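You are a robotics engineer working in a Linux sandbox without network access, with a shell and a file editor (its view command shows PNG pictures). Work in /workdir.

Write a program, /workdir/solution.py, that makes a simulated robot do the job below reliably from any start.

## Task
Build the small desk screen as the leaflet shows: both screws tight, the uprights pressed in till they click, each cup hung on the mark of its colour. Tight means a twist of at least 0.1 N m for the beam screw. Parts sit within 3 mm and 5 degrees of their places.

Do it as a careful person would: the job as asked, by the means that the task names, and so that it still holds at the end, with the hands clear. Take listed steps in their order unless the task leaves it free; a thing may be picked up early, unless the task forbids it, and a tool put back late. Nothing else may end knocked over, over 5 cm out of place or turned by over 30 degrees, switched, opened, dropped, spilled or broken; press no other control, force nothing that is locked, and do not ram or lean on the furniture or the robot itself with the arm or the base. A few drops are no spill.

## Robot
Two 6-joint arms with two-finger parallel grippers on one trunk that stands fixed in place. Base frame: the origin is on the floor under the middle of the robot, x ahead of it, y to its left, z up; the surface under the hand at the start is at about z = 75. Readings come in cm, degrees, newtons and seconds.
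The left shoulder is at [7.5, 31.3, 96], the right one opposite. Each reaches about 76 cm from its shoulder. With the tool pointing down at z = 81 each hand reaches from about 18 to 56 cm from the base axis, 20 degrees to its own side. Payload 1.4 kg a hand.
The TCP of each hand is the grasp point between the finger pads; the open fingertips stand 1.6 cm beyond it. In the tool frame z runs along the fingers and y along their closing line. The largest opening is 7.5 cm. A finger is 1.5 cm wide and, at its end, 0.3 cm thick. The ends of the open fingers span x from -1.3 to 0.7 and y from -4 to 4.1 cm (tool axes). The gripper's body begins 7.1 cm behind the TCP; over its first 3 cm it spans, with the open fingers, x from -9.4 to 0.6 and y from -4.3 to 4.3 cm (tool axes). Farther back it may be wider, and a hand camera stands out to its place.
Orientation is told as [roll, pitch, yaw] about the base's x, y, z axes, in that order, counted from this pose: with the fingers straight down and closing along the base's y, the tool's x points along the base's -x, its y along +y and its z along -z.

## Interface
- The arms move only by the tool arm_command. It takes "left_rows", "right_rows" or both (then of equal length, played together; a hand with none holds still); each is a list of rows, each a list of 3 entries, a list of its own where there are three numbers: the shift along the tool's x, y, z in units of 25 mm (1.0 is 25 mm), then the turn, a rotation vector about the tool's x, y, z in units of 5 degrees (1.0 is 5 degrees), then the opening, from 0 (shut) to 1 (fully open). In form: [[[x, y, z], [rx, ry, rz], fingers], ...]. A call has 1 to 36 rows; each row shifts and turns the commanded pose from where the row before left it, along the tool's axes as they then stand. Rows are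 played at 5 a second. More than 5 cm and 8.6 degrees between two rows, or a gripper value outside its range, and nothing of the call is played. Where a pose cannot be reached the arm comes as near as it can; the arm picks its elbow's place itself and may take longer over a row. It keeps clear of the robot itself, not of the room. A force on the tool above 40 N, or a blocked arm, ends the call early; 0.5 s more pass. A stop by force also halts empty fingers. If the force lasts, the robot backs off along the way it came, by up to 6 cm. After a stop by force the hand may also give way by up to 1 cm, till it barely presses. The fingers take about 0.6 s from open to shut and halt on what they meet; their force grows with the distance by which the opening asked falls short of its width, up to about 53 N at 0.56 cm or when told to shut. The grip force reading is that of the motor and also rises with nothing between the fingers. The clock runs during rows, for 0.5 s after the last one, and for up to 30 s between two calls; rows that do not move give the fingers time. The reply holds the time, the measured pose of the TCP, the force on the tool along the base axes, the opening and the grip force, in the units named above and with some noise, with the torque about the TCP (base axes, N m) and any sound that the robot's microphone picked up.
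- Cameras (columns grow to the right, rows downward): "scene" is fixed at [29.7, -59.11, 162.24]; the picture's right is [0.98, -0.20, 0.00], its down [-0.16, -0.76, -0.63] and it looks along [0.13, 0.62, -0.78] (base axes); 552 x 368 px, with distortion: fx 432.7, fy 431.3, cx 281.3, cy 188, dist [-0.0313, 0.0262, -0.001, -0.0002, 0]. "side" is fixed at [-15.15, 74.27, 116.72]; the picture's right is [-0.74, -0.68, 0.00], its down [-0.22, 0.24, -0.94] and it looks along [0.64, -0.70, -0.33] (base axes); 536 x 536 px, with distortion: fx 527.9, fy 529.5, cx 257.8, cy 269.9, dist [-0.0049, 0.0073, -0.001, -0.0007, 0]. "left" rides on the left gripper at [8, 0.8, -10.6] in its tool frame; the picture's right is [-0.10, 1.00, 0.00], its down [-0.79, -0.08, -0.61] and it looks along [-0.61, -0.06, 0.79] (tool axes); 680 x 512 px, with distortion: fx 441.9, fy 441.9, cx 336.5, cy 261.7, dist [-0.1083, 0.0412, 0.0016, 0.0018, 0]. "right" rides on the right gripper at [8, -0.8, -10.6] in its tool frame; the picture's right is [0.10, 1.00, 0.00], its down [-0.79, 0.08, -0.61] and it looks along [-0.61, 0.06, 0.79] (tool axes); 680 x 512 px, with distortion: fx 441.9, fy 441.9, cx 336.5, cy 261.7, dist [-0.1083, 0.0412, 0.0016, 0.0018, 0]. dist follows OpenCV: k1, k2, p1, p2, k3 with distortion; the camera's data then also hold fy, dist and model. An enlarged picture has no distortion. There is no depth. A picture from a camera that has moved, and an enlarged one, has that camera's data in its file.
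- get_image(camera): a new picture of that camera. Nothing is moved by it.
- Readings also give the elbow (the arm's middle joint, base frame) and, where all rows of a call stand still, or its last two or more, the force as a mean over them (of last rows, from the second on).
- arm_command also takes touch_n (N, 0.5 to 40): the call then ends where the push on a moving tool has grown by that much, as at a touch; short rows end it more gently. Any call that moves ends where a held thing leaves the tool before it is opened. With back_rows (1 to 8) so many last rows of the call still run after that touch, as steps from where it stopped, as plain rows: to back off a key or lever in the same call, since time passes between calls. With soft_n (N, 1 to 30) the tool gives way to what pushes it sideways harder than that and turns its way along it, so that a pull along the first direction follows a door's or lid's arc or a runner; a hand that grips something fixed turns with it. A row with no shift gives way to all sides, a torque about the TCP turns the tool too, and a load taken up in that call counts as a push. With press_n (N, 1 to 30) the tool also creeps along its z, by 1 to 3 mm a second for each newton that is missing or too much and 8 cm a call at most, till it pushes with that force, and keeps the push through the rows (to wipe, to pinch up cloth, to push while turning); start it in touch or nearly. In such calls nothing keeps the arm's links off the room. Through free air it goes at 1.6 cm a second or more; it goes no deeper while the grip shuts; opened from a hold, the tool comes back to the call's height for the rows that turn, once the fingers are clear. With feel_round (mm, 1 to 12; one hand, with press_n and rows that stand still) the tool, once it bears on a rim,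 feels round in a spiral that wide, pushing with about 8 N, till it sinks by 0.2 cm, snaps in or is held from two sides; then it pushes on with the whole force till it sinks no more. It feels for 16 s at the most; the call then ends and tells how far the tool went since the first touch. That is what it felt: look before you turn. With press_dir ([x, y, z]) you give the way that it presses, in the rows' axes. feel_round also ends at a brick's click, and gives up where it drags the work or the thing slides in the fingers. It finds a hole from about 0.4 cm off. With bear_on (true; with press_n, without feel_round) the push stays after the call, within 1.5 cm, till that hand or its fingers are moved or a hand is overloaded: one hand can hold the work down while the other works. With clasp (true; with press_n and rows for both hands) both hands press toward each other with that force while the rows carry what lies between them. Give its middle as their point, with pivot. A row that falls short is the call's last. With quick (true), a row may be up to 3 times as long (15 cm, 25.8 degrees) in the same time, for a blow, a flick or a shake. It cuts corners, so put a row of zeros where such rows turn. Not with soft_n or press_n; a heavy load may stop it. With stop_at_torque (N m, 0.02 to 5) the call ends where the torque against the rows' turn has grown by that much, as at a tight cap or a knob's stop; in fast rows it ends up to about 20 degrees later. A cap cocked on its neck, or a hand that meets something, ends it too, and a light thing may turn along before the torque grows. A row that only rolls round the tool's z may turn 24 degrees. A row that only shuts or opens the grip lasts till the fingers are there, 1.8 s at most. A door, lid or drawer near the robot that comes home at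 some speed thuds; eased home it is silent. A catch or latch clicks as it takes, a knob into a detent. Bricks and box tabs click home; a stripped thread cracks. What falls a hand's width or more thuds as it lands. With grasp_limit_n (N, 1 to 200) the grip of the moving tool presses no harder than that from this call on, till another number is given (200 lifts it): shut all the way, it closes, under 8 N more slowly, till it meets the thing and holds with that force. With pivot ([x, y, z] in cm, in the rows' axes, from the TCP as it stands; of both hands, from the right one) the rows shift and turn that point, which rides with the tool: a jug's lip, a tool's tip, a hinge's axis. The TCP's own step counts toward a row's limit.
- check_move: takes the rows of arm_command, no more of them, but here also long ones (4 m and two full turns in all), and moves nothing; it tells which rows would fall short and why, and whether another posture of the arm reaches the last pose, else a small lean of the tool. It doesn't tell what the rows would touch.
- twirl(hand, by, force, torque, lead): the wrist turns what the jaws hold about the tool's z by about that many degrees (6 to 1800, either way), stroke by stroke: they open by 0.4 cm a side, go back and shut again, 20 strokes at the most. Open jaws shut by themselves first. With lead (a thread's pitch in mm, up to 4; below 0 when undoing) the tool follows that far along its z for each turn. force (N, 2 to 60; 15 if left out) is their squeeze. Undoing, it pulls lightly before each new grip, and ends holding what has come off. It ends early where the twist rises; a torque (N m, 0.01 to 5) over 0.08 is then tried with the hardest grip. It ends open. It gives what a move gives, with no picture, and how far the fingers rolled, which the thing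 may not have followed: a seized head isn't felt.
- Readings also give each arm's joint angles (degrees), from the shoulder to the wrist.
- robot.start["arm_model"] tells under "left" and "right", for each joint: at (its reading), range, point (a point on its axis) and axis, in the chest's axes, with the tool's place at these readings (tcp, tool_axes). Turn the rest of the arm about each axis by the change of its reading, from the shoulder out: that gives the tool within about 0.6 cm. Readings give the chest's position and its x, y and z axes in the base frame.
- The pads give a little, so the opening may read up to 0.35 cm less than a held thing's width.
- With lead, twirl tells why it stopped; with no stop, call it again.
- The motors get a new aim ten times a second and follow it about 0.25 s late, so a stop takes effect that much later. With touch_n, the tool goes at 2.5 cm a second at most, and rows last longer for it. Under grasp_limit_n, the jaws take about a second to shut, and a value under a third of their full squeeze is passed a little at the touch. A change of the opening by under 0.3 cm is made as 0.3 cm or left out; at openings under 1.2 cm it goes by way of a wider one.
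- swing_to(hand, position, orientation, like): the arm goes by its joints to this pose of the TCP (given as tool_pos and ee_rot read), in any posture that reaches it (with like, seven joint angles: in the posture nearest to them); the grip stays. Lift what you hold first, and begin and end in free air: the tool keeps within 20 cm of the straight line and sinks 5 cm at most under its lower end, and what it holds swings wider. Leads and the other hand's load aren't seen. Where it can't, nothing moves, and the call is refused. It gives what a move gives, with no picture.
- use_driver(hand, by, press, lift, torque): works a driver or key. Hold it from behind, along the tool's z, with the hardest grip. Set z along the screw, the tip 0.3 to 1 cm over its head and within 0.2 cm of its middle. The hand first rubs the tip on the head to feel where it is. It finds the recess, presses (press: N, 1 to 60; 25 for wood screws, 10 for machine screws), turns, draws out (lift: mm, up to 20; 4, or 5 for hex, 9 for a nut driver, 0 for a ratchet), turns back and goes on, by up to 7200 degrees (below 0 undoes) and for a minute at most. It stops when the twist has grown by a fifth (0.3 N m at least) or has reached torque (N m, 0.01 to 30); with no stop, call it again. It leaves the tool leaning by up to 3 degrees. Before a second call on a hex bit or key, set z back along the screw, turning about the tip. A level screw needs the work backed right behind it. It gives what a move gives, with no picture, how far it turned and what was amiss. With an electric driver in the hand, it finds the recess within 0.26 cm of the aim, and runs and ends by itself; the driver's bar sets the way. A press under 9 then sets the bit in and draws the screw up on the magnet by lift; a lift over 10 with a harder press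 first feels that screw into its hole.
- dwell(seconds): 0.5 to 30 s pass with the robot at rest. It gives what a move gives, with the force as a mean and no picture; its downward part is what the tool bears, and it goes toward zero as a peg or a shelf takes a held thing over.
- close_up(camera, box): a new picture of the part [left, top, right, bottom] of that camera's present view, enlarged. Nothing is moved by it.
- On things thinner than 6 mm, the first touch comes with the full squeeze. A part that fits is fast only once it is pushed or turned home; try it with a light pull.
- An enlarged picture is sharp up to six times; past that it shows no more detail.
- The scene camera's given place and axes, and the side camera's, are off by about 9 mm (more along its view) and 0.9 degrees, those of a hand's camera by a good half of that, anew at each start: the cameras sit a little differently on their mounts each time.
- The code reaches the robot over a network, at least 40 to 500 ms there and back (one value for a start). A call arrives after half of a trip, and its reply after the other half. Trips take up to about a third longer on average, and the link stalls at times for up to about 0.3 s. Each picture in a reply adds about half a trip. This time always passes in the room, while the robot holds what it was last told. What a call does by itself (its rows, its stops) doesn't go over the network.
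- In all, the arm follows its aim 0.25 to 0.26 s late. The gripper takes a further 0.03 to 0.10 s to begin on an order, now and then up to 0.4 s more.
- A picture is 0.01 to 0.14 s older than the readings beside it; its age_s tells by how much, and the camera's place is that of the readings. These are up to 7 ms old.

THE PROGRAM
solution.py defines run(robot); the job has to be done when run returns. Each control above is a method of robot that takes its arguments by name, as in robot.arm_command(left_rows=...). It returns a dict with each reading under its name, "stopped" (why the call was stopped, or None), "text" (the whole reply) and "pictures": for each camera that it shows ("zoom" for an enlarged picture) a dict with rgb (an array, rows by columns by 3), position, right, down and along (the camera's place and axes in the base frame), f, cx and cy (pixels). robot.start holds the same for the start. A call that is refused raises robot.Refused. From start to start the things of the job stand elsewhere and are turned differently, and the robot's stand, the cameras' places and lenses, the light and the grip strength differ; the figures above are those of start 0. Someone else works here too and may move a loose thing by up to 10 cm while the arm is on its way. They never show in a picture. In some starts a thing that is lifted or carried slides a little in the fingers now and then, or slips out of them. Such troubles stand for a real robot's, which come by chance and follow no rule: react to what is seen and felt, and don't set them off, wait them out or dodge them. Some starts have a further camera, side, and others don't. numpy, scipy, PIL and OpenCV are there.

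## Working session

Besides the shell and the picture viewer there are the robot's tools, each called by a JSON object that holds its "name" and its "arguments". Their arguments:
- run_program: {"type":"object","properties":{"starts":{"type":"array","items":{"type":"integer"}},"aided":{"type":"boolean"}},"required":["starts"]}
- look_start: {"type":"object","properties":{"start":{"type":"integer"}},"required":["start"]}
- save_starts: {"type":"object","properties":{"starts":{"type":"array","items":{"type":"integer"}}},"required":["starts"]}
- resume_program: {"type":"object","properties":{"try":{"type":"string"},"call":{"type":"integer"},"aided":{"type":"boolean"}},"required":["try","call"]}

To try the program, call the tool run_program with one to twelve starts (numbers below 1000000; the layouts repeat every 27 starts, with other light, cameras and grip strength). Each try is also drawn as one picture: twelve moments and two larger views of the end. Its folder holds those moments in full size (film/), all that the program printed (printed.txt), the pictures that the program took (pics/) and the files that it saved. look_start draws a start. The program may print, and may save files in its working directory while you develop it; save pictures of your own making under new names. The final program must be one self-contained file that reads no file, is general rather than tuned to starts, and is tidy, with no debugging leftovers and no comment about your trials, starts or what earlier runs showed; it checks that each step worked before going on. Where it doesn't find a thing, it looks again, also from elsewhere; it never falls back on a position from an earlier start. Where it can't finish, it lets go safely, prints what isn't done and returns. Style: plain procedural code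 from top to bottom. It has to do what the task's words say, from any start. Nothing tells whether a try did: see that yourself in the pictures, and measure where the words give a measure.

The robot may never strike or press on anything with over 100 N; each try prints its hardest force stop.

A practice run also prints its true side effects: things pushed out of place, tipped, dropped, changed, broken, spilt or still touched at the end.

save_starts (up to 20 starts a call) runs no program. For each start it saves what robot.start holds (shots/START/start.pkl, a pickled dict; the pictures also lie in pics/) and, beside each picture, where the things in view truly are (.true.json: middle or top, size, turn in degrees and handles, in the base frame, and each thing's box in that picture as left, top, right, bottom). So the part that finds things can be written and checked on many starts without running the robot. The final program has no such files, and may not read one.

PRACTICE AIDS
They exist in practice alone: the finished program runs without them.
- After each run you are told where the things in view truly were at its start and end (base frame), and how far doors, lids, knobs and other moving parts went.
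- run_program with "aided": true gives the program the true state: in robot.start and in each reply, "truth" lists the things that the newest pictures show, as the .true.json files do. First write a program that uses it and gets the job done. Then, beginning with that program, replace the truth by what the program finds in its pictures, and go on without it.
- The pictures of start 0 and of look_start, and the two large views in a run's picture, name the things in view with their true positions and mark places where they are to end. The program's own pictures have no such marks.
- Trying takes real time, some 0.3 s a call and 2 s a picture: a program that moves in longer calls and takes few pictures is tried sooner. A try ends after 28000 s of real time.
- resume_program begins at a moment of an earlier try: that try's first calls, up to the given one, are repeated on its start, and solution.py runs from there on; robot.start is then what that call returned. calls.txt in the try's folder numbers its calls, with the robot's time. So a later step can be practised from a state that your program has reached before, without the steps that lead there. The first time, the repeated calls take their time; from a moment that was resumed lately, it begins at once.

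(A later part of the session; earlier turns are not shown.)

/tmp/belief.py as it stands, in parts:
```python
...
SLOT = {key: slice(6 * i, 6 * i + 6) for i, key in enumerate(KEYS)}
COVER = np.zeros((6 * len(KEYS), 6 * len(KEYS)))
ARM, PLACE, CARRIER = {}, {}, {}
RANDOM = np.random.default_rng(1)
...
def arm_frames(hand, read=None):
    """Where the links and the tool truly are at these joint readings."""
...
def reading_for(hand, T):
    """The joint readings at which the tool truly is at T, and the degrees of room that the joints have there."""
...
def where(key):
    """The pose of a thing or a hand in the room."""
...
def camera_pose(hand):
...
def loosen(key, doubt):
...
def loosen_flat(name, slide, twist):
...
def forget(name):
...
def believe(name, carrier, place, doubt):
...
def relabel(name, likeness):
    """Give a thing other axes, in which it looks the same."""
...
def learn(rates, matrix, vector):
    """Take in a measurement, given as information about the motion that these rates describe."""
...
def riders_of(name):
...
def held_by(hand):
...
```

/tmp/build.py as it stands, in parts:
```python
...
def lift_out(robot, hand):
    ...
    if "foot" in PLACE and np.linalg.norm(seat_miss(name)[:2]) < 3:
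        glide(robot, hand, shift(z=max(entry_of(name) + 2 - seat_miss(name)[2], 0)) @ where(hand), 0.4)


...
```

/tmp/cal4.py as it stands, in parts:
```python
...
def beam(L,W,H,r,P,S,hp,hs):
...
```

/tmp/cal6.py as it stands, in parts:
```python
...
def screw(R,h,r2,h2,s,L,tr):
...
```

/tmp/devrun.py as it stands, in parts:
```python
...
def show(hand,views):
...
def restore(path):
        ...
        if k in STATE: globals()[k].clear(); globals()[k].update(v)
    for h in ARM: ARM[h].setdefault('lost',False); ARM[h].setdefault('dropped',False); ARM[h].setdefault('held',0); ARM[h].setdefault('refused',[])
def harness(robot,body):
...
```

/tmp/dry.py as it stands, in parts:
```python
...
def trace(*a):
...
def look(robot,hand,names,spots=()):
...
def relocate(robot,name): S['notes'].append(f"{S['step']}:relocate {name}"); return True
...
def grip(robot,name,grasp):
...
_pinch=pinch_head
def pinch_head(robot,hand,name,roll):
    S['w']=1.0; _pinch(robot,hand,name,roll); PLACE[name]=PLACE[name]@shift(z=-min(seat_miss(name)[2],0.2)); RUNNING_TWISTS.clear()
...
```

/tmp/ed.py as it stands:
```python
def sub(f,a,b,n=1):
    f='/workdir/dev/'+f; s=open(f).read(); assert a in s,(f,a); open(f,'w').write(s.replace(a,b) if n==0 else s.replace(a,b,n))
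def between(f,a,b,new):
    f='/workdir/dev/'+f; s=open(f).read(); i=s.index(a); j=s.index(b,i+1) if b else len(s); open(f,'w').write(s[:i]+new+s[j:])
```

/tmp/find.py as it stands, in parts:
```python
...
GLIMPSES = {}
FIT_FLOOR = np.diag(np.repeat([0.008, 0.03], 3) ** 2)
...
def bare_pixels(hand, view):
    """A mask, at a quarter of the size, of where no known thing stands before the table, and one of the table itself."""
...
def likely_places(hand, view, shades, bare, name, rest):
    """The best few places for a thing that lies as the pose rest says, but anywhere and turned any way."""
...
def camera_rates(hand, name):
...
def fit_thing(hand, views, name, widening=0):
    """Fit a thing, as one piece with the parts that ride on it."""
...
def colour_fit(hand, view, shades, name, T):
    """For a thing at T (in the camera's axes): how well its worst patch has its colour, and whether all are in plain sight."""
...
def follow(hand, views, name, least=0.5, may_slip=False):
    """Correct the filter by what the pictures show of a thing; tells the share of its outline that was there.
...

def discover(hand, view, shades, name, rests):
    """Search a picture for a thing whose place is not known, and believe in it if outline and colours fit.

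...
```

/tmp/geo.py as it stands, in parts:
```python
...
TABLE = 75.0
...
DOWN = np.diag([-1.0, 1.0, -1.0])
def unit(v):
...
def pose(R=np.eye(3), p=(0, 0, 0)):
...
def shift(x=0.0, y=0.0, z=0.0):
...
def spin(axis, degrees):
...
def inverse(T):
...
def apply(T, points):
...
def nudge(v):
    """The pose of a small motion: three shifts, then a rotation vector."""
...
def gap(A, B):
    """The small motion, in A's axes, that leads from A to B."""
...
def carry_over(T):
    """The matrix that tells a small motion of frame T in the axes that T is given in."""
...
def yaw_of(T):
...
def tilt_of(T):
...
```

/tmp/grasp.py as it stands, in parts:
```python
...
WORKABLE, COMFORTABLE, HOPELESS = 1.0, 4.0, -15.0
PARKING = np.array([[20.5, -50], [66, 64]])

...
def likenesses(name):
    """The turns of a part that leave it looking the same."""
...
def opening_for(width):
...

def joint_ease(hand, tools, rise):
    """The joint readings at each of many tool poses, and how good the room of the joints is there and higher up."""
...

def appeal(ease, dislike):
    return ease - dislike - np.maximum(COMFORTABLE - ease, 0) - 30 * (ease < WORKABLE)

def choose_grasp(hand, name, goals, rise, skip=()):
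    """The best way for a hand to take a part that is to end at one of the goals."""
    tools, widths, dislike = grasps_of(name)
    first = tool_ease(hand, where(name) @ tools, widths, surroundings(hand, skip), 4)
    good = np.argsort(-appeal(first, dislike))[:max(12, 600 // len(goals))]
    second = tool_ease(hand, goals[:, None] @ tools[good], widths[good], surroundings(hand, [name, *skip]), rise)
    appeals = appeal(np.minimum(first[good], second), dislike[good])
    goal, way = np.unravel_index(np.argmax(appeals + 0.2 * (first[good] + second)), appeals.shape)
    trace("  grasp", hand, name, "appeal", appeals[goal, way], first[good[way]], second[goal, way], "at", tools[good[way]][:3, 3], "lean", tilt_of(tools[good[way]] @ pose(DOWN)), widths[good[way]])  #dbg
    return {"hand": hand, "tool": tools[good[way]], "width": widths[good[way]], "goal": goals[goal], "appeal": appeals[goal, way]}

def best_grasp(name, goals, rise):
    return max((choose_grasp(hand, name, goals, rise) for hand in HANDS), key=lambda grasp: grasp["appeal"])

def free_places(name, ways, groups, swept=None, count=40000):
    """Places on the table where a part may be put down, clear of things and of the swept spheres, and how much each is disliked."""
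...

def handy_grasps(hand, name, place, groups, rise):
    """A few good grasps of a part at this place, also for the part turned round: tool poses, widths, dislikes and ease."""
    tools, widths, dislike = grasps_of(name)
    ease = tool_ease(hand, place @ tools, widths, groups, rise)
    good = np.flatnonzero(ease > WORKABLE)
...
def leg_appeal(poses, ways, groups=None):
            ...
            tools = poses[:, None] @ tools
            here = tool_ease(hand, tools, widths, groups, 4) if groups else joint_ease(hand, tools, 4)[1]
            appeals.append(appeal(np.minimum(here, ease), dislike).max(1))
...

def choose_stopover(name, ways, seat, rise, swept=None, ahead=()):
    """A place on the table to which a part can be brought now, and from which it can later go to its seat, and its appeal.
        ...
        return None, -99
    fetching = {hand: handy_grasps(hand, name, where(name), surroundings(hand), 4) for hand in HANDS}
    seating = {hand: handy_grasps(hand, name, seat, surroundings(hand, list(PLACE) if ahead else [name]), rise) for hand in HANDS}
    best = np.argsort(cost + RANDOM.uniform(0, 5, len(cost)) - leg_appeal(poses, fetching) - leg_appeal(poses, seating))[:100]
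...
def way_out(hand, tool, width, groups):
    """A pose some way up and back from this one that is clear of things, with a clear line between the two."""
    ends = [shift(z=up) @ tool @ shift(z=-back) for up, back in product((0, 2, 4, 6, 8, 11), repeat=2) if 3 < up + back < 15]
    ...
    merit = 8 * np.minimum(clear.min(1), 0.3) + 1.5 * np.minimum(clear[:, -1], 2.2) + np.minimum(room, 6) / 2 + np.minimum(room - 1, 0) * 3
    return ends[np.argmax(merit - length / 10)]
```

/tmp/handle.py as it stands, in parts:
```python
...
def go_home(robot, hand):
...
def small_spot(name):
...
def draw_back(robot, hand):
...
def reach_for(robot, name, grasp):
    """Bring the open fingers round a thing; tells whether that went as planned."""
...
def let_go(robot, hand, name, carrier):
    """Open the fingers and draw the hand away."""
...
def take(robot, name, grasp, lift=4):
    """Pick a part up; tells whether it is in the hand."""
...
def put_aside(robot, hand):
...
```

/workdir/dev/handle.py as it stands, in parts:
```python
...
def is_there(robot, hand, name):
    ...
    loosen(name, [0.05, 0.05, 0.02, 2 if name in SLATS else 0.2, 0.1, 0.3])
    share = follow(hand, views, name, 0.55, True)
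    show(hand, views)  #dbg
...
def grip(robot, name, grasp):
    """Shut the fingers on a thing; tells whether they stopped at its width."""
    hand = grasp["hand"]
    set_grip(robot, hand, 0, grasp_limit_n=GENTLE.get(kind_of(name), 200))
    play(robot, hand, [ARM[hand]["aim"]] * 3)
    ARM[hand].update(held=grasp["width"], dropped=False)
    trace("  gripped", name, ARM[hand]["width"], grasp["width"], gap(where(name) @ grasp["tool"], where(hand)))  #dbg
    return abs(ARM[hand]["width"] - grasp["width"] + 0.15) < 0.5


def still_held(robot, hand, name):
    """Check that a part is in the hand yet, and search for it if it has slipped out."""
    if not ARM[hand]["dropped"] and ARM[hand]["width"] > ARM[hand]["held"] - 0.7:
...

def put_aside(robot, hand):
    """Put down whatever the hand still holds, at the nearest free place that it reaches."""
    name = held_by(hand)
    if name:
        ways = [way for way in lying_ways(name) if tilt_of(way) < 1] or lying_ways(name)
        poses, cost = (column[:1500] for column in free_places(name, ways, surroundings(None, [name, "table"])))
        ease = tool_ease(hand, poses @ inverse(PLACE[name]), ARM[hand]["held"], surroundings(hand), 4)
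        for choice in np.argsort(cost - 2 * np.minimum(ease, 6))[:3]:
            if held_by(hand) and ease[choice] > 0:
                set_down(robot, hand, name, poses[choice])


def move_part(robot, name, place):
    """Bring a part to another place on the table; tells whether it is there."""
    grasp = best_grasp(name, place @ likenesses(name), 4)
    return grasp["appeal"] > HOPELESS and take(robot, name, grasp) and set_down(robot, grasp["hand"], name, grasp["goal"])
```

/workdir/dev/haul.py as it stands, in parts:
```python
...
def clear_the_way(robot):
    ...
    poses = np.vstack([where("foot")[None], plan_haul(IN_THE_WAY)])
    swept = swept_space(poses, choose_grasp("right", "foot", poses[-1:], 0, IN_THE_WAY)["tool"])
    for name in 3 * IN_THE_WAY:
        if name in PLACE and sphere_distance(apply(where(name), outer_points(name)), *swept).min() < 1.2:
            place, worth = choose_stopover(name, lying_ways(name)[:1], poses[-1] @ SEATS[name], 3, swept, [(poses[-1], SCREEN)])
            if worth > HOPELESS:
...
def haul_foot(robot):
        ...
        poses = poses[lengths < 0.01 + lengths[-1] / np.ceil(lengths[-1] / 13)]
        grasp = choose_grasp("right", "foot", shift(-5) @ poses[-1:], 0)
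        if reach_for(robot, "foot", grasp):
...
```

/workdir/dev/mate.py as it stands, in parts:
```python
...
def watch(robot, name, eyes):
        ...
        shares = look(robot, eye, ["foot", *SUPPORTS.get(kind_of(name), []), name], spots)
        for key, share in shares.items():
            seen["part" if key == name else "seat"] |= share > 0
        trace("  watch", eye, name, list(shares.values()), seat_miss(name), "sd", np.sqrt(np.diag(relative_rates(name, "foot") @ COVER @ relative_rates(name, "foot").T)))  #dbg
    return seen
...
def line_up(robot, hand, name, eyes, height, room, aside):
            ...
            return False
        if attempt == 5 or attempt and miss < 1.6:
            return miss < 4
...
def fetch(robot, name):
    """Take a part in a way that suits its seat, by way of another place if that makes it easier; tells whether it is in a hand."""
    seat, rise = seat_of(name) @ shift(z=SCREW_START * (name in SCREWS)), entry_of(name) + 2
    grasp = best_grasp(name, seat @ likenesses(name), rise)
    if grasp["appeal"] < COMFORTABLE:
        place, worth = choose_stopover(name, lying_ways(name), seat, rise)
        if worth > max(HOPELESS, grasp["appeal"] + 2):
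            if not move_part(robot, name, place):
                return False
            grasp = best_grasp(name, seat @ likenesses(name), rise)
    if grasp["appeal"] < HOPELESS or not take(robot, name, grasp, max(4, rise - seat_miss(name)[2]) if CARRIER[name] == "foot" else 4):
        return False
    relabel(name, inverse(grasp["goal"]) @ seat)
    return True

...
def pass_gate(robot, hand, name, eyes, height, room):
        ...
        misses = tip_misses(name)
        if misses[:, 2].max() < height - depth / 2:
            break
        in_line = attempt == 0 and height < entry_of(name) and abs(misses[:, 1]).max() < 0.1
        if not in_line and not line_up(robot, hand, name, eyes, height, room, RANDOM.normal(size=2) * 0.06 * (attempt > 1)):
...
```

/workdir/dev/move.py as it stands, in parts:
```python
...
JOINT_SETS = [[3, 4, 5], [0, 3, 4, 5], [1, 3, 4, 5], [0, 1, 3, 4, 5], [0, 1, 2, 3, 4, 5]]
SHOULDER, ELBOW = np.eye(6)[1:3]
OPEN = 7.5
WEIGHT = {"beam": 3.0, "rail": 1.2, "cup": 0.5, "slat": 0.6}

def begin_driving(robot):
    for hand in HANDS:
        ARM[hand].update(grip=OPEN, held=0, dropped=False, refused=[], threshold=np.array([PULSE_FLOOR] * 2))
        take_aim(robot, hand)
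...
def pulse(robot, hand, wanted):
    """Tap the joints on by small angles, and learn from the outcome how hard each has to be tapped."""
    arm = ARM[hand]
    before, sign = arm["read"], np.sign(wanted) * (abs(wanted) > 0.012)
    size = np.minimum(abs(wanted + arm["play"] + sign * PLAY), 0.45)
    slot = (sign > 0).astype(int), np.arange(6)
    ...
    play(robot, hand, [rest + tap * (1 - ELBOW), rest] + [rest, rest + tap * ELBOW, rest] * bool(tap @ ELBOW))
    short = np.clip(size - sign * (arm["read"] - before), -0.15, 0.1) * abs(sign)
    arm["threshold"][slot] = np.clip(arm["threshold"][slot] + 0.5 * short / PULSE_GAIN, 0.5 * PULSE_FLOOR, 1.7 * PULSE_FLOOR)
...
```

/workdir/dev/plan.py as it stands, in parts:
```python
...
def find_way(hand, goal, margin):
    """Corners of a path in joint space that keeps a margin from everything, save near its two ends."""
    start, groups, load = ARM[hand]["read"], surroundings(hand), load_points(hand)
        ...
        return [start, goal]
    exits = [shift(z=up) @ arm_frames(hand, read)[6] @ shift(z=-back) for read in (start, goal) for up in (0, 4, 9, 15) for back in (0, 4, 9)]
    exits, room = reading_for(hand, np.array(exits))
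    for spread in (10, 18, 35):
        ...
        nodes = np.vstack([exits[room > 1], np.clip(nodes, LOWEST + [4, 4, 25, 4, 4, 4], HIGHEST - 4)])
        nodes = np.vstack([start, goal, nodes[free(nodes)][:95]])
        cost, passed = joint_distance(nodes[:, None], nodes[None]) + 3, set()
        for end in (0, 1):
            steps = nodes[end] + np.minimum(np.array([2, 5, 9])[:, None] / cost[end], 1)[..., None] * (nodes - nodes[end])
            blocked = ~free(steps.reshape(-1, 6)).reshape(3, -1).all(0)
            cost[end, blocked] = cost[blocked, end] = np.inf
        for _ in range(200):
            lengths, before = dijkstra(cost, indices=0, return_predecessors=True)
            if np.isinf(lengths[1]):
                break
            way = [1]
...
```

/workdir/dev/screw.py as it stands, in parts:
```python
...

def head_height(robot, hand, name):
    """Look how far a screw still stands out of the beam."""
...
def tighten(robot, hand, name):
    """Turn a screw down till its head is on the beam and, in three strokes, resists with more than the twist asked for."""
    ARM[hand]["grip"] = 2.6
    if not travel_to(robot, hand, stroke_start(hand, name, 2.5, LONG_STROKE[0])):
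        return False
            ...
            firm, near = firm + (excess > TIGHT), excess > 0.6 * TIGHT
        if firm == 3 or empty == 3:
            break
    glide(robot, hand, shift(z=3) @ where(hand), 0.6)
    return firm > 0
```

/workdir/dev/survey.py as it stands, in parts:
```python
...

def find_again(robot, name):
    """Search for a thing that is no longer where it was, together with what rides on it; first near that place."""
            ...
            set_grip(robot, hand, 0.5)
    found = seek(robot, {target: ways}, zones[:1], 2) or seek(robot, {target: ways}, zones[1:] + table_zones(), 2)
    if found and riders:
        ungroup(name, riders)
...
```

```bash
cd /workdir/dev; cat > /tmp/fix1.py <<'EOF'
import ed
# 1 elbow bend
ed.sub('grasp.py','PARKING = np.array','''ROUGH, FINE_BEND = (4, 0), 60
PARKING = np.array''')
ed.between('grasp.py','def joint_ease','def appeal','''def joint_ease(hand, tools, needs):
    """The joint readings at each of many tool poses, and how good the room of the joints is there and higher up.

    The needs are that rise and the bend of the elbow; a straighter arm follows small orders badly.
    """
    rise, bend = needs
    (reads, room), (raised, raised_room) = reading_for(hand, tools), reading_for(hand, shift(z=rise) @ tools)
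    room = np.minimum(room, raised_room + 2)
    most = np.clip(8 - (bend - np.minimum(reads, raised)[..., 2]) / 3, 1.5, 8)
    return reads, np.minimum(room / 2 - 4 * np.maximum(5 - room, 0), most)


def tool_ease(hand, tools, widths, groups, needs):
    """How easy each of many tool poses is, for the joints and for the distance from things."""
    reads, ease = joint_ease(hand, tools, needs)
    widths = np.broadcast_to(widths, ease.shape)
    for width in np.unique(widths[ease > -8]):
        these = (ease > -8) & (widths == width)
        ease[these] += 20 * np.minimum(clearance(hand, reads[these], opening_for(width), groups, others=[]) - 0.05, 0)
    return ease


''')
ed.sub('grasp.py','def choose_grasp(hand, name, goals, rise, skip=()):','def choose_grasp(hand, name, goals, needs, skip=()):')
ed.sub('grasp.py','''    first = tool_ease(hand, where(name) @ tools, widths, surroundings(hand, skip), 4)
''','''    for missed in ARM[hand]["missed"]:
        apart = inverse(missed) @ where(name) @ tools
        dislike = dislike + 4 * ((np.linalg.norm(apart[:, :3, 3], axis=1) < 3) & (np.trace(apart, 0, 1, 2) > 3.9))
    first = tool_ease(hand, where(name) @ tools, widths, surroundings(hand, skip), ROUGH)
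''')
ed.sub('grasp.py','[name, *skip]), rise)','[name, *skip]), needs)')
ed.sub('grasp.py','''def best_grasp(name, goals, rise):
    return max((choose_grasp(hand, name, goals, rise)''','''def best_grasp(name, goals, needs):
    return max((choose_grasp(hand, name, goals, needs)''')
ed.sub('grasp.py','def handy_grasps(hand, name, place, groups, rise):','def handy_grasps(hand, name, place, groups, needs):')
ed.sub('grasp.py','ease = tool_ease(hand, place @ tools, widths, groups, rise)','ease = tool_ease(hand, place @ tools, widths, groups, needs)')
ed.sub('grasp.py','tool_ease(hand, tools, widths, groups, 4) if groups else joint_ease(hand, tools, 4)[1]','tool_ease(hand, tools, widths, groups, ROUGH) if groups else joint_ease(hand, tools, ROUGH)[1]')
ed.sub('grasp.py','def choose_stopover(name, ways, seat, rise,','def choose_stopover(name, ways, seat, needs,')
ed.sub('grasp.py','where(name), surroundings(hand), 4) for','where(name), surroundings(hand), ROUGH) for')
ed.sub('grasp.py','if ahead else [name]), rise)','if ahead else [name]), needs)')
ed.sub('grasp.py','"lean", tilt_of(tools[good[way]] @ pose(DOWN)), widths[good[way]])','"lean", tilt_of(tools[good[way]] @ pose(DOWN)), widths[good[way]], "elbow", [reading_for(hand, shift(z=up) @ goals[goal] @ tools[good[way]])[0][2] for up in (0, needs[0])])')
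ed.sub('handle.py','ARM[hand]["held"], surroundings(hand), 4)','ARM[hand]["held"], surroundings(hand), ROUGH)')
ed.sub('handle.py','place @ likenesses(name), 4)','place @ likenesses(name), ROUGH)')
ed.sub('haul.py','poses[-1:], 0, IN_THE_WAY)','poses[-1:], (0, 0), IN_THE_WAY)')
ed.sub('haul.py','SEATS[name], 3, swept','SEATS[name], (3, FINE_BEND), swept')
ed.sub('haul.py','shift(-5) @ poses[-1:], 0)','shift(-5) @ poses[-1:], (0, 0))')
ed.between('mate.py','    seat, rise = seat_of(name) @','    relabel(name, inverse(grasp','''    seat, rise = seat_of(name) @ shift(z=SCREW_START * (name in SCREWS)), entry_of(name) + 2
    goals, needs = seat @ likenesses(name), (rise, FINE_BEND)
    grasp = best_grasp(name, goals, needs)
    if grasp["appeal"] < COMFORTABLE:
        place, worth = choose_stopover(name, lying_ways(name), seat, needs)
        if worth > max(HOPELESS, grasp["appeal"] + 2):
            if not move_part(robot, name, place):
                return False
            grasp = best_grasp(name, goals, needs)
    if grasp["appeal"] < HOPELESS or not take(robot, name, grasp, max(4, rise - seat_miss(name)[2]) if CARRIER[name] == "foot" else 4):
        return False
''')
ed.sub('move.py','SHOULDER, ELBOW = np.eye(6)[1:3]\n','SHOULDER, ELBOW = np.eye(6)[1:3]\nFOLD = np.array([0, -0.5, 1, -0.5, 0, 0])\n')
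ed.sub('move.py','''    short = np.clip(size''','''    if not tap @ ELBOW:
        arm["aim"] = arm["aim"] + 0.7 * ((arm["read"] - before) @ ELBOW) * FOLD
    short = np.clip(size''')
ed.sub('move.py','''    """Tap the joints on by small angles, and learn from the outcome how hard each has to be tapped."""''','''    """Tap the joints on by small angles, and learn from the outcome how hard each has to be tapped.

    An elbow that moves untapped shows that the arm's aim is folded otherwise than was thought.
    """''')
# 2 way out, missed grasps
ed.sub('move.py','refused=[],','refused=[], missed=[],')
ed.sub('devrun.py',"ARM[h].setdefault('refused',[])","ARM[h].setdefault('refused',[]); ARM[h].setdefault('missed',[])")
ed.sub('grasp.py','''that is clear of things, with a clear line between the two."""''','''that is clear of things, with a clear line and a view between the two."""''')
ed.sub('grasp.py','''    return ends[np.argmax(merit - length / 10)]''','''    sight = np.array([apply(inverse(end @ ARM[hand]["mount"]), tool[:3, 3]) for end in ends])
    framed = (abs(sight[:, :2]) < sight[:, 2:] * [0.6, 0.45]).all(1)
    return ends[np.argmax(merit + 2.5 * framed - length / 10)]''')
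ed.sub('handle.py','''    hand = grasp["hand"]
    if not reach_for(robot, name, grasp):
        return False
    if not grip(robot, name, grasp):
        let_go(robot, hand, name, None)
        relocate(robot, name)
        return False
''','''    hand = grasp["hand"]
    ARM[hand]["missed"].append(where(name) @ grasp["tool"])
    if not reach_for(robot, name, grasp):
        return False
    if not grip(robot, name, grasp):
        let_go(robot, hand, name, None)
        relocate(robot, name)
        return False
    ARM[hand]["missed"].pop()
''')
# 3, 4 discover
ed.between('find.py','def discover',None,'''def believe_lying(name, place, may_lean):
    """Believe in a thing at about this place; one that has fallen may lean on another."""
    believe(name, None, place, np.zeros(6))
    loosen_flat(name, 2.5, 5)
    if may_lean:
        size = np.ptp(SHAPES[name]["edges"][:, :3], axis=0)
        loosen(name, [0.3, 0.3, 0.5, min(12, 80 / size[1:].max()), min(12, 80 / size[::2].max()), 1])


def discover(hand, view, shades, name, rests):
    """Search a picture for a thing whose place is not known, and believe in it if outline and colours fit.

    A thing that fits but is not all in plain sight is only noted among the glimpses.
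    """
    bare, best = bare_pixels(hand, view)[0], (0.55, None, None, False)
    places = [place for rest in rests for place in likely_places(hand, view, shades, bare, name, rest)]
    if name in CUPS and places:
        places += [places[0] @ shift(y=-HOOK / 2) @ spin(Z, angle) @ shift(y=HOOK / 2) for angle in (90, 180, 270)]
    for place in places:
        believe_lying(name, place, len(rests) > 1)
        rates, sight = camera_rates(hand, name), unit((inverse(place) @ camera_pose(hand))[:3, 3])
        across = np.zeros((6, 6))
        across[:3, :3] = (np.eye(3) - np.outer(sight, sight)) / 0.7 ** 2
        cover = rates @ COVER @ rates.T + FIT_FLOOR
        fit = fit_thing(hand, [view], name, np.linalg.inv(np.linalg.inv(cover) + across) - cover)
        colour, plain = colour_fit(hand, view, shades, name, fit["pose"])
        merit = fit["share"] * min(1, 0.5 + colour) * (fit["surprise"] < 25) * (fit["count"] >= 10)
        trace("   discover", name, place[:2, 3], yaw_of(place), tilt_of(place), fit["count"], "share", fit["share"], "colour", colour, plain, fit["surprise"], "merit", merit)  #dbg
        sure = plain and fit["count"] > 20 and merit > 0.7 + 3 / fit["count"]
        best = max(best, (merit - 0.06 * (tilt_of(place) > 45), place, fit, sure), key=lambda entry: entry[0])
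        forget(name)
    merit, place, fit, sure = best
    if sure:
        believe_lying(name, place, len(rests) > 1)
        learn(fit["rates"], fit["matrix"], fit["vector"])
    elif fit:
        GLIMPSES.setdefault(name, []).append((merit * fit["count"] ** 0.3, place))
''')
ed.sub('handle.py','share = follow(hand, views, name, 0.55, True)','share = follow(hand, views, name, 0.63 if name in CUPS else 0.55, True)')
ed.sub('survey.py','''def find_again(robot, name):''','''def is_confirmed(robot, name):
    """Look at a thing that was just found from another side, and forget it if it doesn't fit from there."""
    points, hand = apply(where(name), 1.15 * outer_points(name)), nearer_hand(where(name)[:3, 3])
    sight = (where(name) - camera_pose(hand))[:3, 3]
    goal = viewpoint(hand, points[RANDOM.integers(len(points), size=24)], (22, 55), 50, across=sight, skip=[name], margin=2.2)
    if goal is not None and travel(robot, hand, goal):
        view = take_view(robot, hand)
        for other in riders_of(None):
            if not follow(hand, [view], other, 0.62) and other == name:
                forget(name)
        show(hand, [view])  #dbg
    return name in PLACE


def find_again(robot, name):''')
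ed.sub('survey.py','''    found = seek(robot, {target: ways}, zones[:1], 2) or seek(robot, {target: ways}, zones[1:] + table_zones(), 2)
''','''    for last_try in (False, False, True):
        found = seek(robot, {target: ways}, zones[:1], 2) or seek(robot, {target: ways}, zones[1:] + table_zones(), 2)
        if not found or last_try or is_confirmed(robot, target):
            break
''')
ed.sub('plan.py','''    exits = [shift(z=up) @ arm_frames(hand, read)[6] @ shift(z=-back) for read in (start, goal) for up in (0, 4, 9, 15) for back in (0, 4, 9)]
''','''    first, last = arm_frames(hand, np.array([start, goal]))[6]
    exits = [shift(z=up) @ end @ shift(z=-back) for end in (first, last) for up in (0, 4, 9, 15) for back in (0, 4, 9)]
    exits += [shift(z=up) @ first @ nudge(gap(first, last) * part) for part in (0.25, 0.5, 0.75) for up in (0, 4, 9)]
''')
ed.sub('plan.py','''        for end in (0, 1):
            steps = nodes[end] + np.minimum(np.array([2, 5, 9])[:, None] / cost[end], 1)[..., None] * (nodes - nodes[end])
            blocked = ~free(steps.reshape(-1, 6)).reshape(3, -1).all(0)
            cost[end, blocked] = cost[blocked, end] = np.inf
''','''        for end in (0, 1):
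            steps = nodes[end] + np.minimum(np.array([2, 5, 9])[:, None] / cost[end], 1)[..., None] * (nodes - nodes[end])
            blocked = ~free(steps.reshape(-1, 6)).reshape(3, -1).all(0)
            cost[end, blocked] = cost[blocked, end] = np.inf
        if load is not None:
            above = np.maximum(arm_frames(hand, nodes)[6][:, 2, 3] - max(first[2, 3], last[2, 3]), 0)
            cost *= 1 + (above[:, None] + above) / 16
''')
ed.sub('plan.py','''save near its two ends."""''','''save near its two ends, and keeps a load low."""''')
ed.sub('plan.py','nodes[free(nodes)][:95]','nodes[free(nodes)][:100]')
# 5 beam
ed.between('screw.py','def head_height','def pinch_head','''def loosen_beam(name):
    """Allow for the beam's having tilted and swung about this screw."""
    spread = carry_over(inverse(SEATS["beam"]) @ SEATS[name]) * [0.05, 0.05, 0.1, 0.5, 2.5, 3.5]
    COVER[SLOT["beam"], SLOT["beam"]] += spread @ spread.T


def beam_is_raised():
    return tip_misses("beam")[:, 2].max() > 0.4


def watch_head(robot, hand, name):
    """Look how far a screw still stands out of the beam, and whether the first one has jolted the beam."""
    loosen(name, [0, 0, 0.05, 0, 0, 0])
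    if look(robot, hand, ["foot", "beam", name], small_spot(name))["beam"] < 0.7 and name == SCREWS[0]:
        loosen_beam(name)
        look(robot, hand, ["beam", "foot", name], small_spot(name))
        trace("BEAM DOUBT", seat_miss("beam"), tip_misses("beam"))  #dbg


def square_beam(robot, name):
    """Guide the beam from side to side between loose fingers, so that an end that rides on its stud drops over it."""
    grasp = best_grasp("beam", seat_of("beam")[None], ROUGH)
    hand = grasp["hand"]
    if grasp["appeal"] > HOPELESS and reach_for(robot, "beam", grasp):
        for aside, spare in ((0, 1.5), (0, 0.3), (0.4, 0.3), (-0.4, 0.3), (0, 0.3), (0, 1.5)):
            set_grip(robot, hand, grasp["width"] + spare)
            glide(robot, hand, seat_of("beam") @ shift(0, aside, 0.5) @ grasp["tool"], 0.1)
        draw_back(robot, hand)
        after_contact(hand)
        loosen_beam(name)
        look(robot, hand, ["beam", "foot"])
        trace("SQUARED", seat_miss("beam"), tip_misses("beam"))  #dbg
        go_home(robot, hand)


''')
ed.sub('screw.py','head_height(','watch_head(',0)
ed.sub('screw.py','''    ARM[hand]["grip"] = 2.6
    if not travel_to''','''    if beam_is_raised():
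        square_beam(robot, name)
    ARM[hand]["grip"] = 2.6
    if not travel_to''')
ed.sub('screw.py','''        if firm == 3 or empty == 3:''','''        if firm == 3 or empty == 3 or beam_is_raised():''')
ed.sub('screw.py','''    return firm > 0''','''    return firm > 0 and not beam_is_raised()''')
# 6 put aside
ed.between('handle.py','def put_aside','def move_part','''def put_aside(robot, hand):
    """Put down whatever the hand still holds, at the nearest free place that it reaches, and the right way up if it rests so."""
    name = held_by(hand)
    if not name:
        return
    standing = [shift(z=TABLE - SHAPES[name]["edges"][:, 2].min())]
    for ways in (lying_ways(name), standing)[::1 if name in SCREWS + UPRIGHTS else -1]:
        poses, cost = (column[:1500] for column in free_places(name, ways, surroundings(None, [name, "table"])))
        ease = tool_ease(hand, poses @ inverse(PLACE[name]), ARM[hand]["held"], surroundings(hand), ROUGH)
        for choice in np.argsort(cost - 2 * np.minimum(ease, 6))[:3]:
            if ease[choice] > 0:
                set_down(robot, hand, name, poses[choice])
            if not held_by(hand):
                return


''')
# 7 watch
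ed.sub('mate.py','''        for key, share in shares.items():
            seen["part" if key == name else "seat"] |= share > 0
''','''        seen["part"] |= shares[name] > 0
        seen["seat"] |= any(shares[support] > 0 for support in SUPPORTS.get(kind_of(name), ["foot"]))
''')
# 8 gates
ed.sub('mate.py','if attempt == 5 or attempt and miss < 1.6:','if attempt == 5 or attempt and miss < 1.2 + 0.4 * attempt:')
ed.sub('mate.py','''        if misses[:, 2].max() < height - depth / 2:
            break
''','''        if misses[:, 2].max() < height - depth / 2 or np.ptp(misses[:, 2]) > 3.5:
            break
''')
ed.sub('build.py','max(entry_of(name) + 2 - seat_miss(name)[2], 0)','max(entry_of(name) + 2 - tip_misses(name)[:, 2].min(), 0)')
EOF
cp /tmp/fix1.py fix1.py; python3 fix1.py && rm fix1.py; grep -n "rise" grasp.py handle.py haul.py mate.py | head -20; cat dry.py | head -110
# first watch of each present: are the supports seen?
cd /workdir/runs; cat 037_start*/trace.txt | grep "^  watch" | python3 -c "
import sys,re,collections
c=collections.Counter();n=collections.Counter()
L=[l for l in sys.stdin]
for l in L:
    m=re.match(r'  watch (\w+) (.*?) \((.*?)\)',l); name=m.group(2); s=[float(x) for x in m.group(3).split()]
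    sup=s[1:-1] or s[:1]; k=(name.split()[-1] if 'slat' in name else name.split()[0],m.group(1)); n[k]+=1; c[k]+=max(sup)==0
for k in sorted(n): print(k,c[k],n[k])
"
```

```text
grasp.py:61:    The needs are that rise and the bend of the elbow; a straighter arm follows small orders badly.
grasp.py:63:    rise, bend = needs
grasp.py:64:    (reads, room), (raised, raised_room) = reading_for(hand, tools), reading_for(hand, shift(z=rise) @ tools)
mate.py:145:    seat, rise = seat_of(name) @ shift(z=SCREW_START * (name in SCREWS)), entry_of(name) + 2
mate.py:146:    goals, needs = seat @ likenesses(name), (rise, FINE_BEND)
mate.py:154:    if grasp["appeal"] < HOPELESS or not take(robot, name, grasp, max(4, rise - seat_miss(name)[2]) if CARRIER[name] == "foot" else 4):
"""Planning-only simulation: python3 dry.py layouts..."""
import sys,re,pickle,time,devlib,numpy as np
MODS='geo shapes see kin parts belief find move plan look survey grasp handle haul mate screw build'.split()
src=''.join(re.sub(r'(?m)^from \w+ import \*\n','',open(f'/workdir/dev/{f}.py').read())+'\n' for f in ['trace0']+MODS)
exec(compile(src,'sol','exec'))
np.set_printoptions(precision=1,suppress=True,linewidth=170)
S={'t':0,'pics':0,'notes':[],'step':'','travel':0}
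_trace=trace
def trace(*a):
    _trace(*a); s=str(a[0])
    if s.startswith(('GLIDE CUT','OUT OF REACH')) or s.startswith('  travel') and a[-1] is None: S['notes'].append(S['step']+':'+s.strip()+' '+a[1])
    if s=='  margin' and a[1]<1: S['notes'].append(S['step']+':m.8')
    if s=='  viewpoint' and len(a)>5 and a[5]<0.3 and held_by(OTHER[a[1]]): S['notes'].append(f"{S['step']}:view {a[5]:.1f}")
    if s=='=====': S['step']=a[1]
    if s=='PUT' and not a[2]: S['notes'].append('FAIL '+a[1])
    if s=='  stopover': S['notes'].append(f"so {a[1][:5]}{a[2][:2].round().astype(int)}e{a[5]:.1f}")
def against_truth(): return []
def screws_truth(): return []
def truth_list(): return []
REPLY={'stopped':None,'text':'heard: snap'}
for h in HANDS: REPLY[h+'_ft_torque']=[0,0,0.3]; REPLY[h+'_ft_force']=[0,0,0]
def play(robot,hand,aims,**o):
    S['t']+=len(aims)/5+0.9; a=ARM[hand]; a['aim']=aims[-1]
    if a['grip']>0: a['width']=a['grip']
    else: a['width']=S.get('w',1.0)
    return REPLY
def track(robot,hand,reads,push=0*Z):
    reads=np.array(reads); a=ARM[hand]; play(robot,hand,list(reads)+[reads[-1]]*3)
    room=np.minimum(reads-LOWEST,HIGHEST-reads).min()
    c=clearance(hand,reads,a['width'],[g for g in surroundings(hand)],None).min()
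    if room<0: S['notes'].append(f"{S['step']}:limit {room:.1f}")
    if c<-0.35: S['notes'].append(f"{S['step']}:touch {hand} {c:.1f}"); _trace('TOUCH',hand,c)
    a['read']=reads[-1]; return REPLY
def take_aim(robot,hand): S['t']+=1.2; ARM[hand].update(aim=ARM[hand]['read'],lost=False)
def settle(robot,hand,goal,tip,room,tries=10):
    S['t']+=5; r,m=reading_for(hand,goal@inverse(tip))
    if m<0: S['notes'].append(f"{S['step']}:settle limit {m:.1f}")
    else: ARM[hand]['read']=r
def dip(robot,hand,name,height):
    S['t']+=4; ARM[hand]['read']=reading_for(hand,tool_for(name,shift(z=height)@seat_of(name)))[0]
VIEW={'f':np.array([442.,442]),'centre':np.array([336.,261]),'dist':np.array([-.108,.04,0,0,0]),'size':np.array([680,512])}
def count(hand,name):
    return len(visible_edges(VIEW,SHAPES[name],inverse(camera_pose(hand))@where(name),solids_in_view(hand,[name]))['local'])
def look(robot,hand,names,spots=()):
    S['pics']+=1+len(spots); c={n:count(hand,n) for n in names}; _trace('   look',hand,c); return {n:float(c[n]>=12) for n in names}
def is_there(robot,hand,name):
    S['pics']+=1; c=count(hand,name); _trace('   there',hand,name,c)
    if c<12: S['notes'].append(f"{S['step']}:unseen {name} {c}")
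    return True
def relocate(robot,name): S['notes'].append(f"{S['step']}:relocate {name}"); return True
_grip=grip
def grip(robot,name,grasp):
    S['w']=grasp['width']-0.1; S['notes'].append(f"[{name[:2]}{name[-1]} {grasp['hand'][0]}{grasp['appeal']:.0f}]") if grasp['appeal']<2 and name!='foot' else 0
    return _grip(robot,name,grasp)
_pinch=pinch_head
def pinch_head(robot,hand,name,roll):
    S['w']=1.0; _pinch(robot,hand,name,roll); PLACE[name]=PLACE[name]@shift(z=-min(seat_miss(name)[2],0.2)); RUNNING_TWISTS.clear()
_pw=post_watcher
def post_watcher(robot,hand,name):
    ok=_pw(robot,hand,name)
    if not ok: S['notes'].append(f"{name}:no watcher")
    return ok
def survey(robot): return True
def haul_foot(robot):
    r=np.random.default_rng(S['seed']); p=plan_haul([])[-1]
    for _ in range(200):
        believe('foot',None,flat_pose(r.uniform(37,40.5),r.uniform(0,4),r.uniform(-148,-130)),np.full(6,.05))
        if min(thing_distance(apply(where('foot'),outer_points('foot')),*g).min() for g in surroundings('right',['foot','table']))>0.7: break
    else: S['notes'].append('site blocked')
    ARM['right']['read']=HOME+[-35,0,0,0,0,0]; S['t']+=160; return True
def setup(st):
    begin_belief(pickle.load(open(f'/workdir/shots/{st}/start.pkl','rb'))); FIXTURES.clear(); begin_driving(None)
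    for h in HANDS: ARM[h]['read']=HOME+[35*SIDE[h],0,0,0,0,0]
    T=devlib.truth_poses(devlib.truth_of(st)); g=lambda k:[t for n,t in T if n==k]; d=np.full(6,0.05)
    for n in('foot','beam','rail','pen','clip','note'): believe(n,None,g(n)[0],d)
    for n,t in zip(SPACERS,sorted(g('spacer'),key=lambda t:t[0,3])): believe(n,None,t,d)
    for n,t in zip(('teal slat','brown slat','beige slat'),sorted(g('slat'),key=lambda t:t[0,3])): believe(n,None,t,d)
    u=sorted(g('upright'),key=lambda t:t[1,3]); B=u[0]@shift(0.26,-1.5,-2.8); believe('block',None,B,d)
    for n,o in FITTINGS.items(): believe(n,'block',o,d)
    FIXTURES['rest']=(where('brown slat'),REST)
def top(label=''):
    im=np.full((560,400,3),255,np.uint8); P=lambda p:(int((p[0]-10)*4.5),int((66-p[1])*4.5))
    for k,(lo,hi,_) in FURNITURE.items(): cv2.rectangle(im,P(lo),P(hi),(180,180,180))
    for n,(T,sol) in [(n,(where(n),SHAPES[n]['solids'])) for n in PLACE]+list(FIXTURES.items()):
        for lo,hi,_ in sol:
            c=apply(T,[(x,y,z) for x in(lo[0],hi[0]) for y in(lo[1],hi[1]) for z in (lo[2],hi[2])]); cv2.polylines(im,[cv2.convexHull(np.array([P(p) for p in c]))],True,(200,0,0))
        cv2.putText(im,n[:5],P(T[:3,3]),0,0.35,(0,0,255))
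    for h in HANDS: cv2.circle(im,P(BASE[h]+[5,0,0]),4,(0,150,0),-1)
    cv2.putText(im,label,(5,12),0,0.45,(0,0,0)); return im
def checkpoint(tag):
    if tag in('survey','haul','done_upright 2'): cv2.imwrite(f"/tmp/top{S['seed']}_{tag[:4]}.png",top(f"{S['seed']} {tag}")); pickle.dump((ARM,PLACE,CARRIER,FIXTURES),open(f"/tmp/st{S['seed']}_{tag[:4]}.pkl",'wb'))
def load(st,tag):
    setup(st)
    for d,v in zip((ARM,PLACE,CARRIER,FIXTURES),pickle.load(open(f"/tmp/st{st}_{tag}.pkl",'rb'))): d.clear(); d.update(v)
if __name__=='__main__':
  for st in map(int,sys.argv[1:]):
    TRACE[:]=[open(f'/tmp/dry{st}.txt','w')]; S.update(t=0,pics=0,notes=[],step='haul',seed=st); t0=time.process_time(); setup(st); undone=list(SEATS)
    try: build(None,undone)
    except Exception: import traceback; traceback.print_exc()
    notes=[n for i,n in enumerate(S['notes']) if n not in S['notes'][max(0,i-3):i]]
    print(st,'UNDONE' if undone else 'ok',undone[:1],f"t{S['t']:.0f} pics{S['pics']} cpu{time.process_time()-t0:.0f} site",where('foot')[:2,3],round(yaw_of(where('foot'))),'|',' '.join(notes),flush=True)
('beam', 'left') 0 84
('beam', 'right') 0 73
('clip', 'left') 6 59
('clip', 'right') 7 50
('note', 'left') 0 48
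('note', 'right') 0 40
('pen', 'left') 5 62
('pen', 'right') 7 54
('rail', 'left') 0 56
('rail', 'right') 43 46
('screw', 'left') 1 137
('screw', 'right') 1 137
('slat', 'left') 0 247
('slat', 'right') 66 217
('spacer', 'left') 0 123
('spacer', 'right') 0 101
('upright', 'left') 9 120
('upright', 'right') 0 100
```

```bash
cd /workdir/dev; (OMP_NUM_THREADS=1 python3 dry.py 7 15 3 11 > /tmp/d1.txt 2>&1 & OMP_NUM_THREADS=1 python3 dry.py 19 13 5 9 > /tmp/d2.txt 2>&1; wait); cat /tmp/d1.txt /tmp/d2.txt; for n in 7 15 3 11 19 13 5 9; do echo "-- $n"; grep -a "^  grasp\|^=====\|^  stopover\|gripped" /tmp/dry$n.txt | python3 -c "
import sys,re
last={}
out=[]
for l in sys.stdin:
    m=re.match(r'  grasp (\w+) (.*?) appeal (\S+).*elbow \((\S+) (\S+)\)',l)
    if m: last.setdefault(m.group(2),[]).append((float(m.group(3)),m.group(1)[0],float(m.group(4)),float(m.group(5))))
for k,v in last.items():
    if k=='foot': continue
    b=max(v[-2:]); out.append(f'{k[:4]}{k[-1]}:{b[1]}{b[0]:.0f}/{b[2]:.0f},{b[3]:.0f}')
print(' '.join(out))
"; done
```

```text
Still running in the background as job /tmp/bash_jobs.1000/488255380b13 (pid 11449).
```

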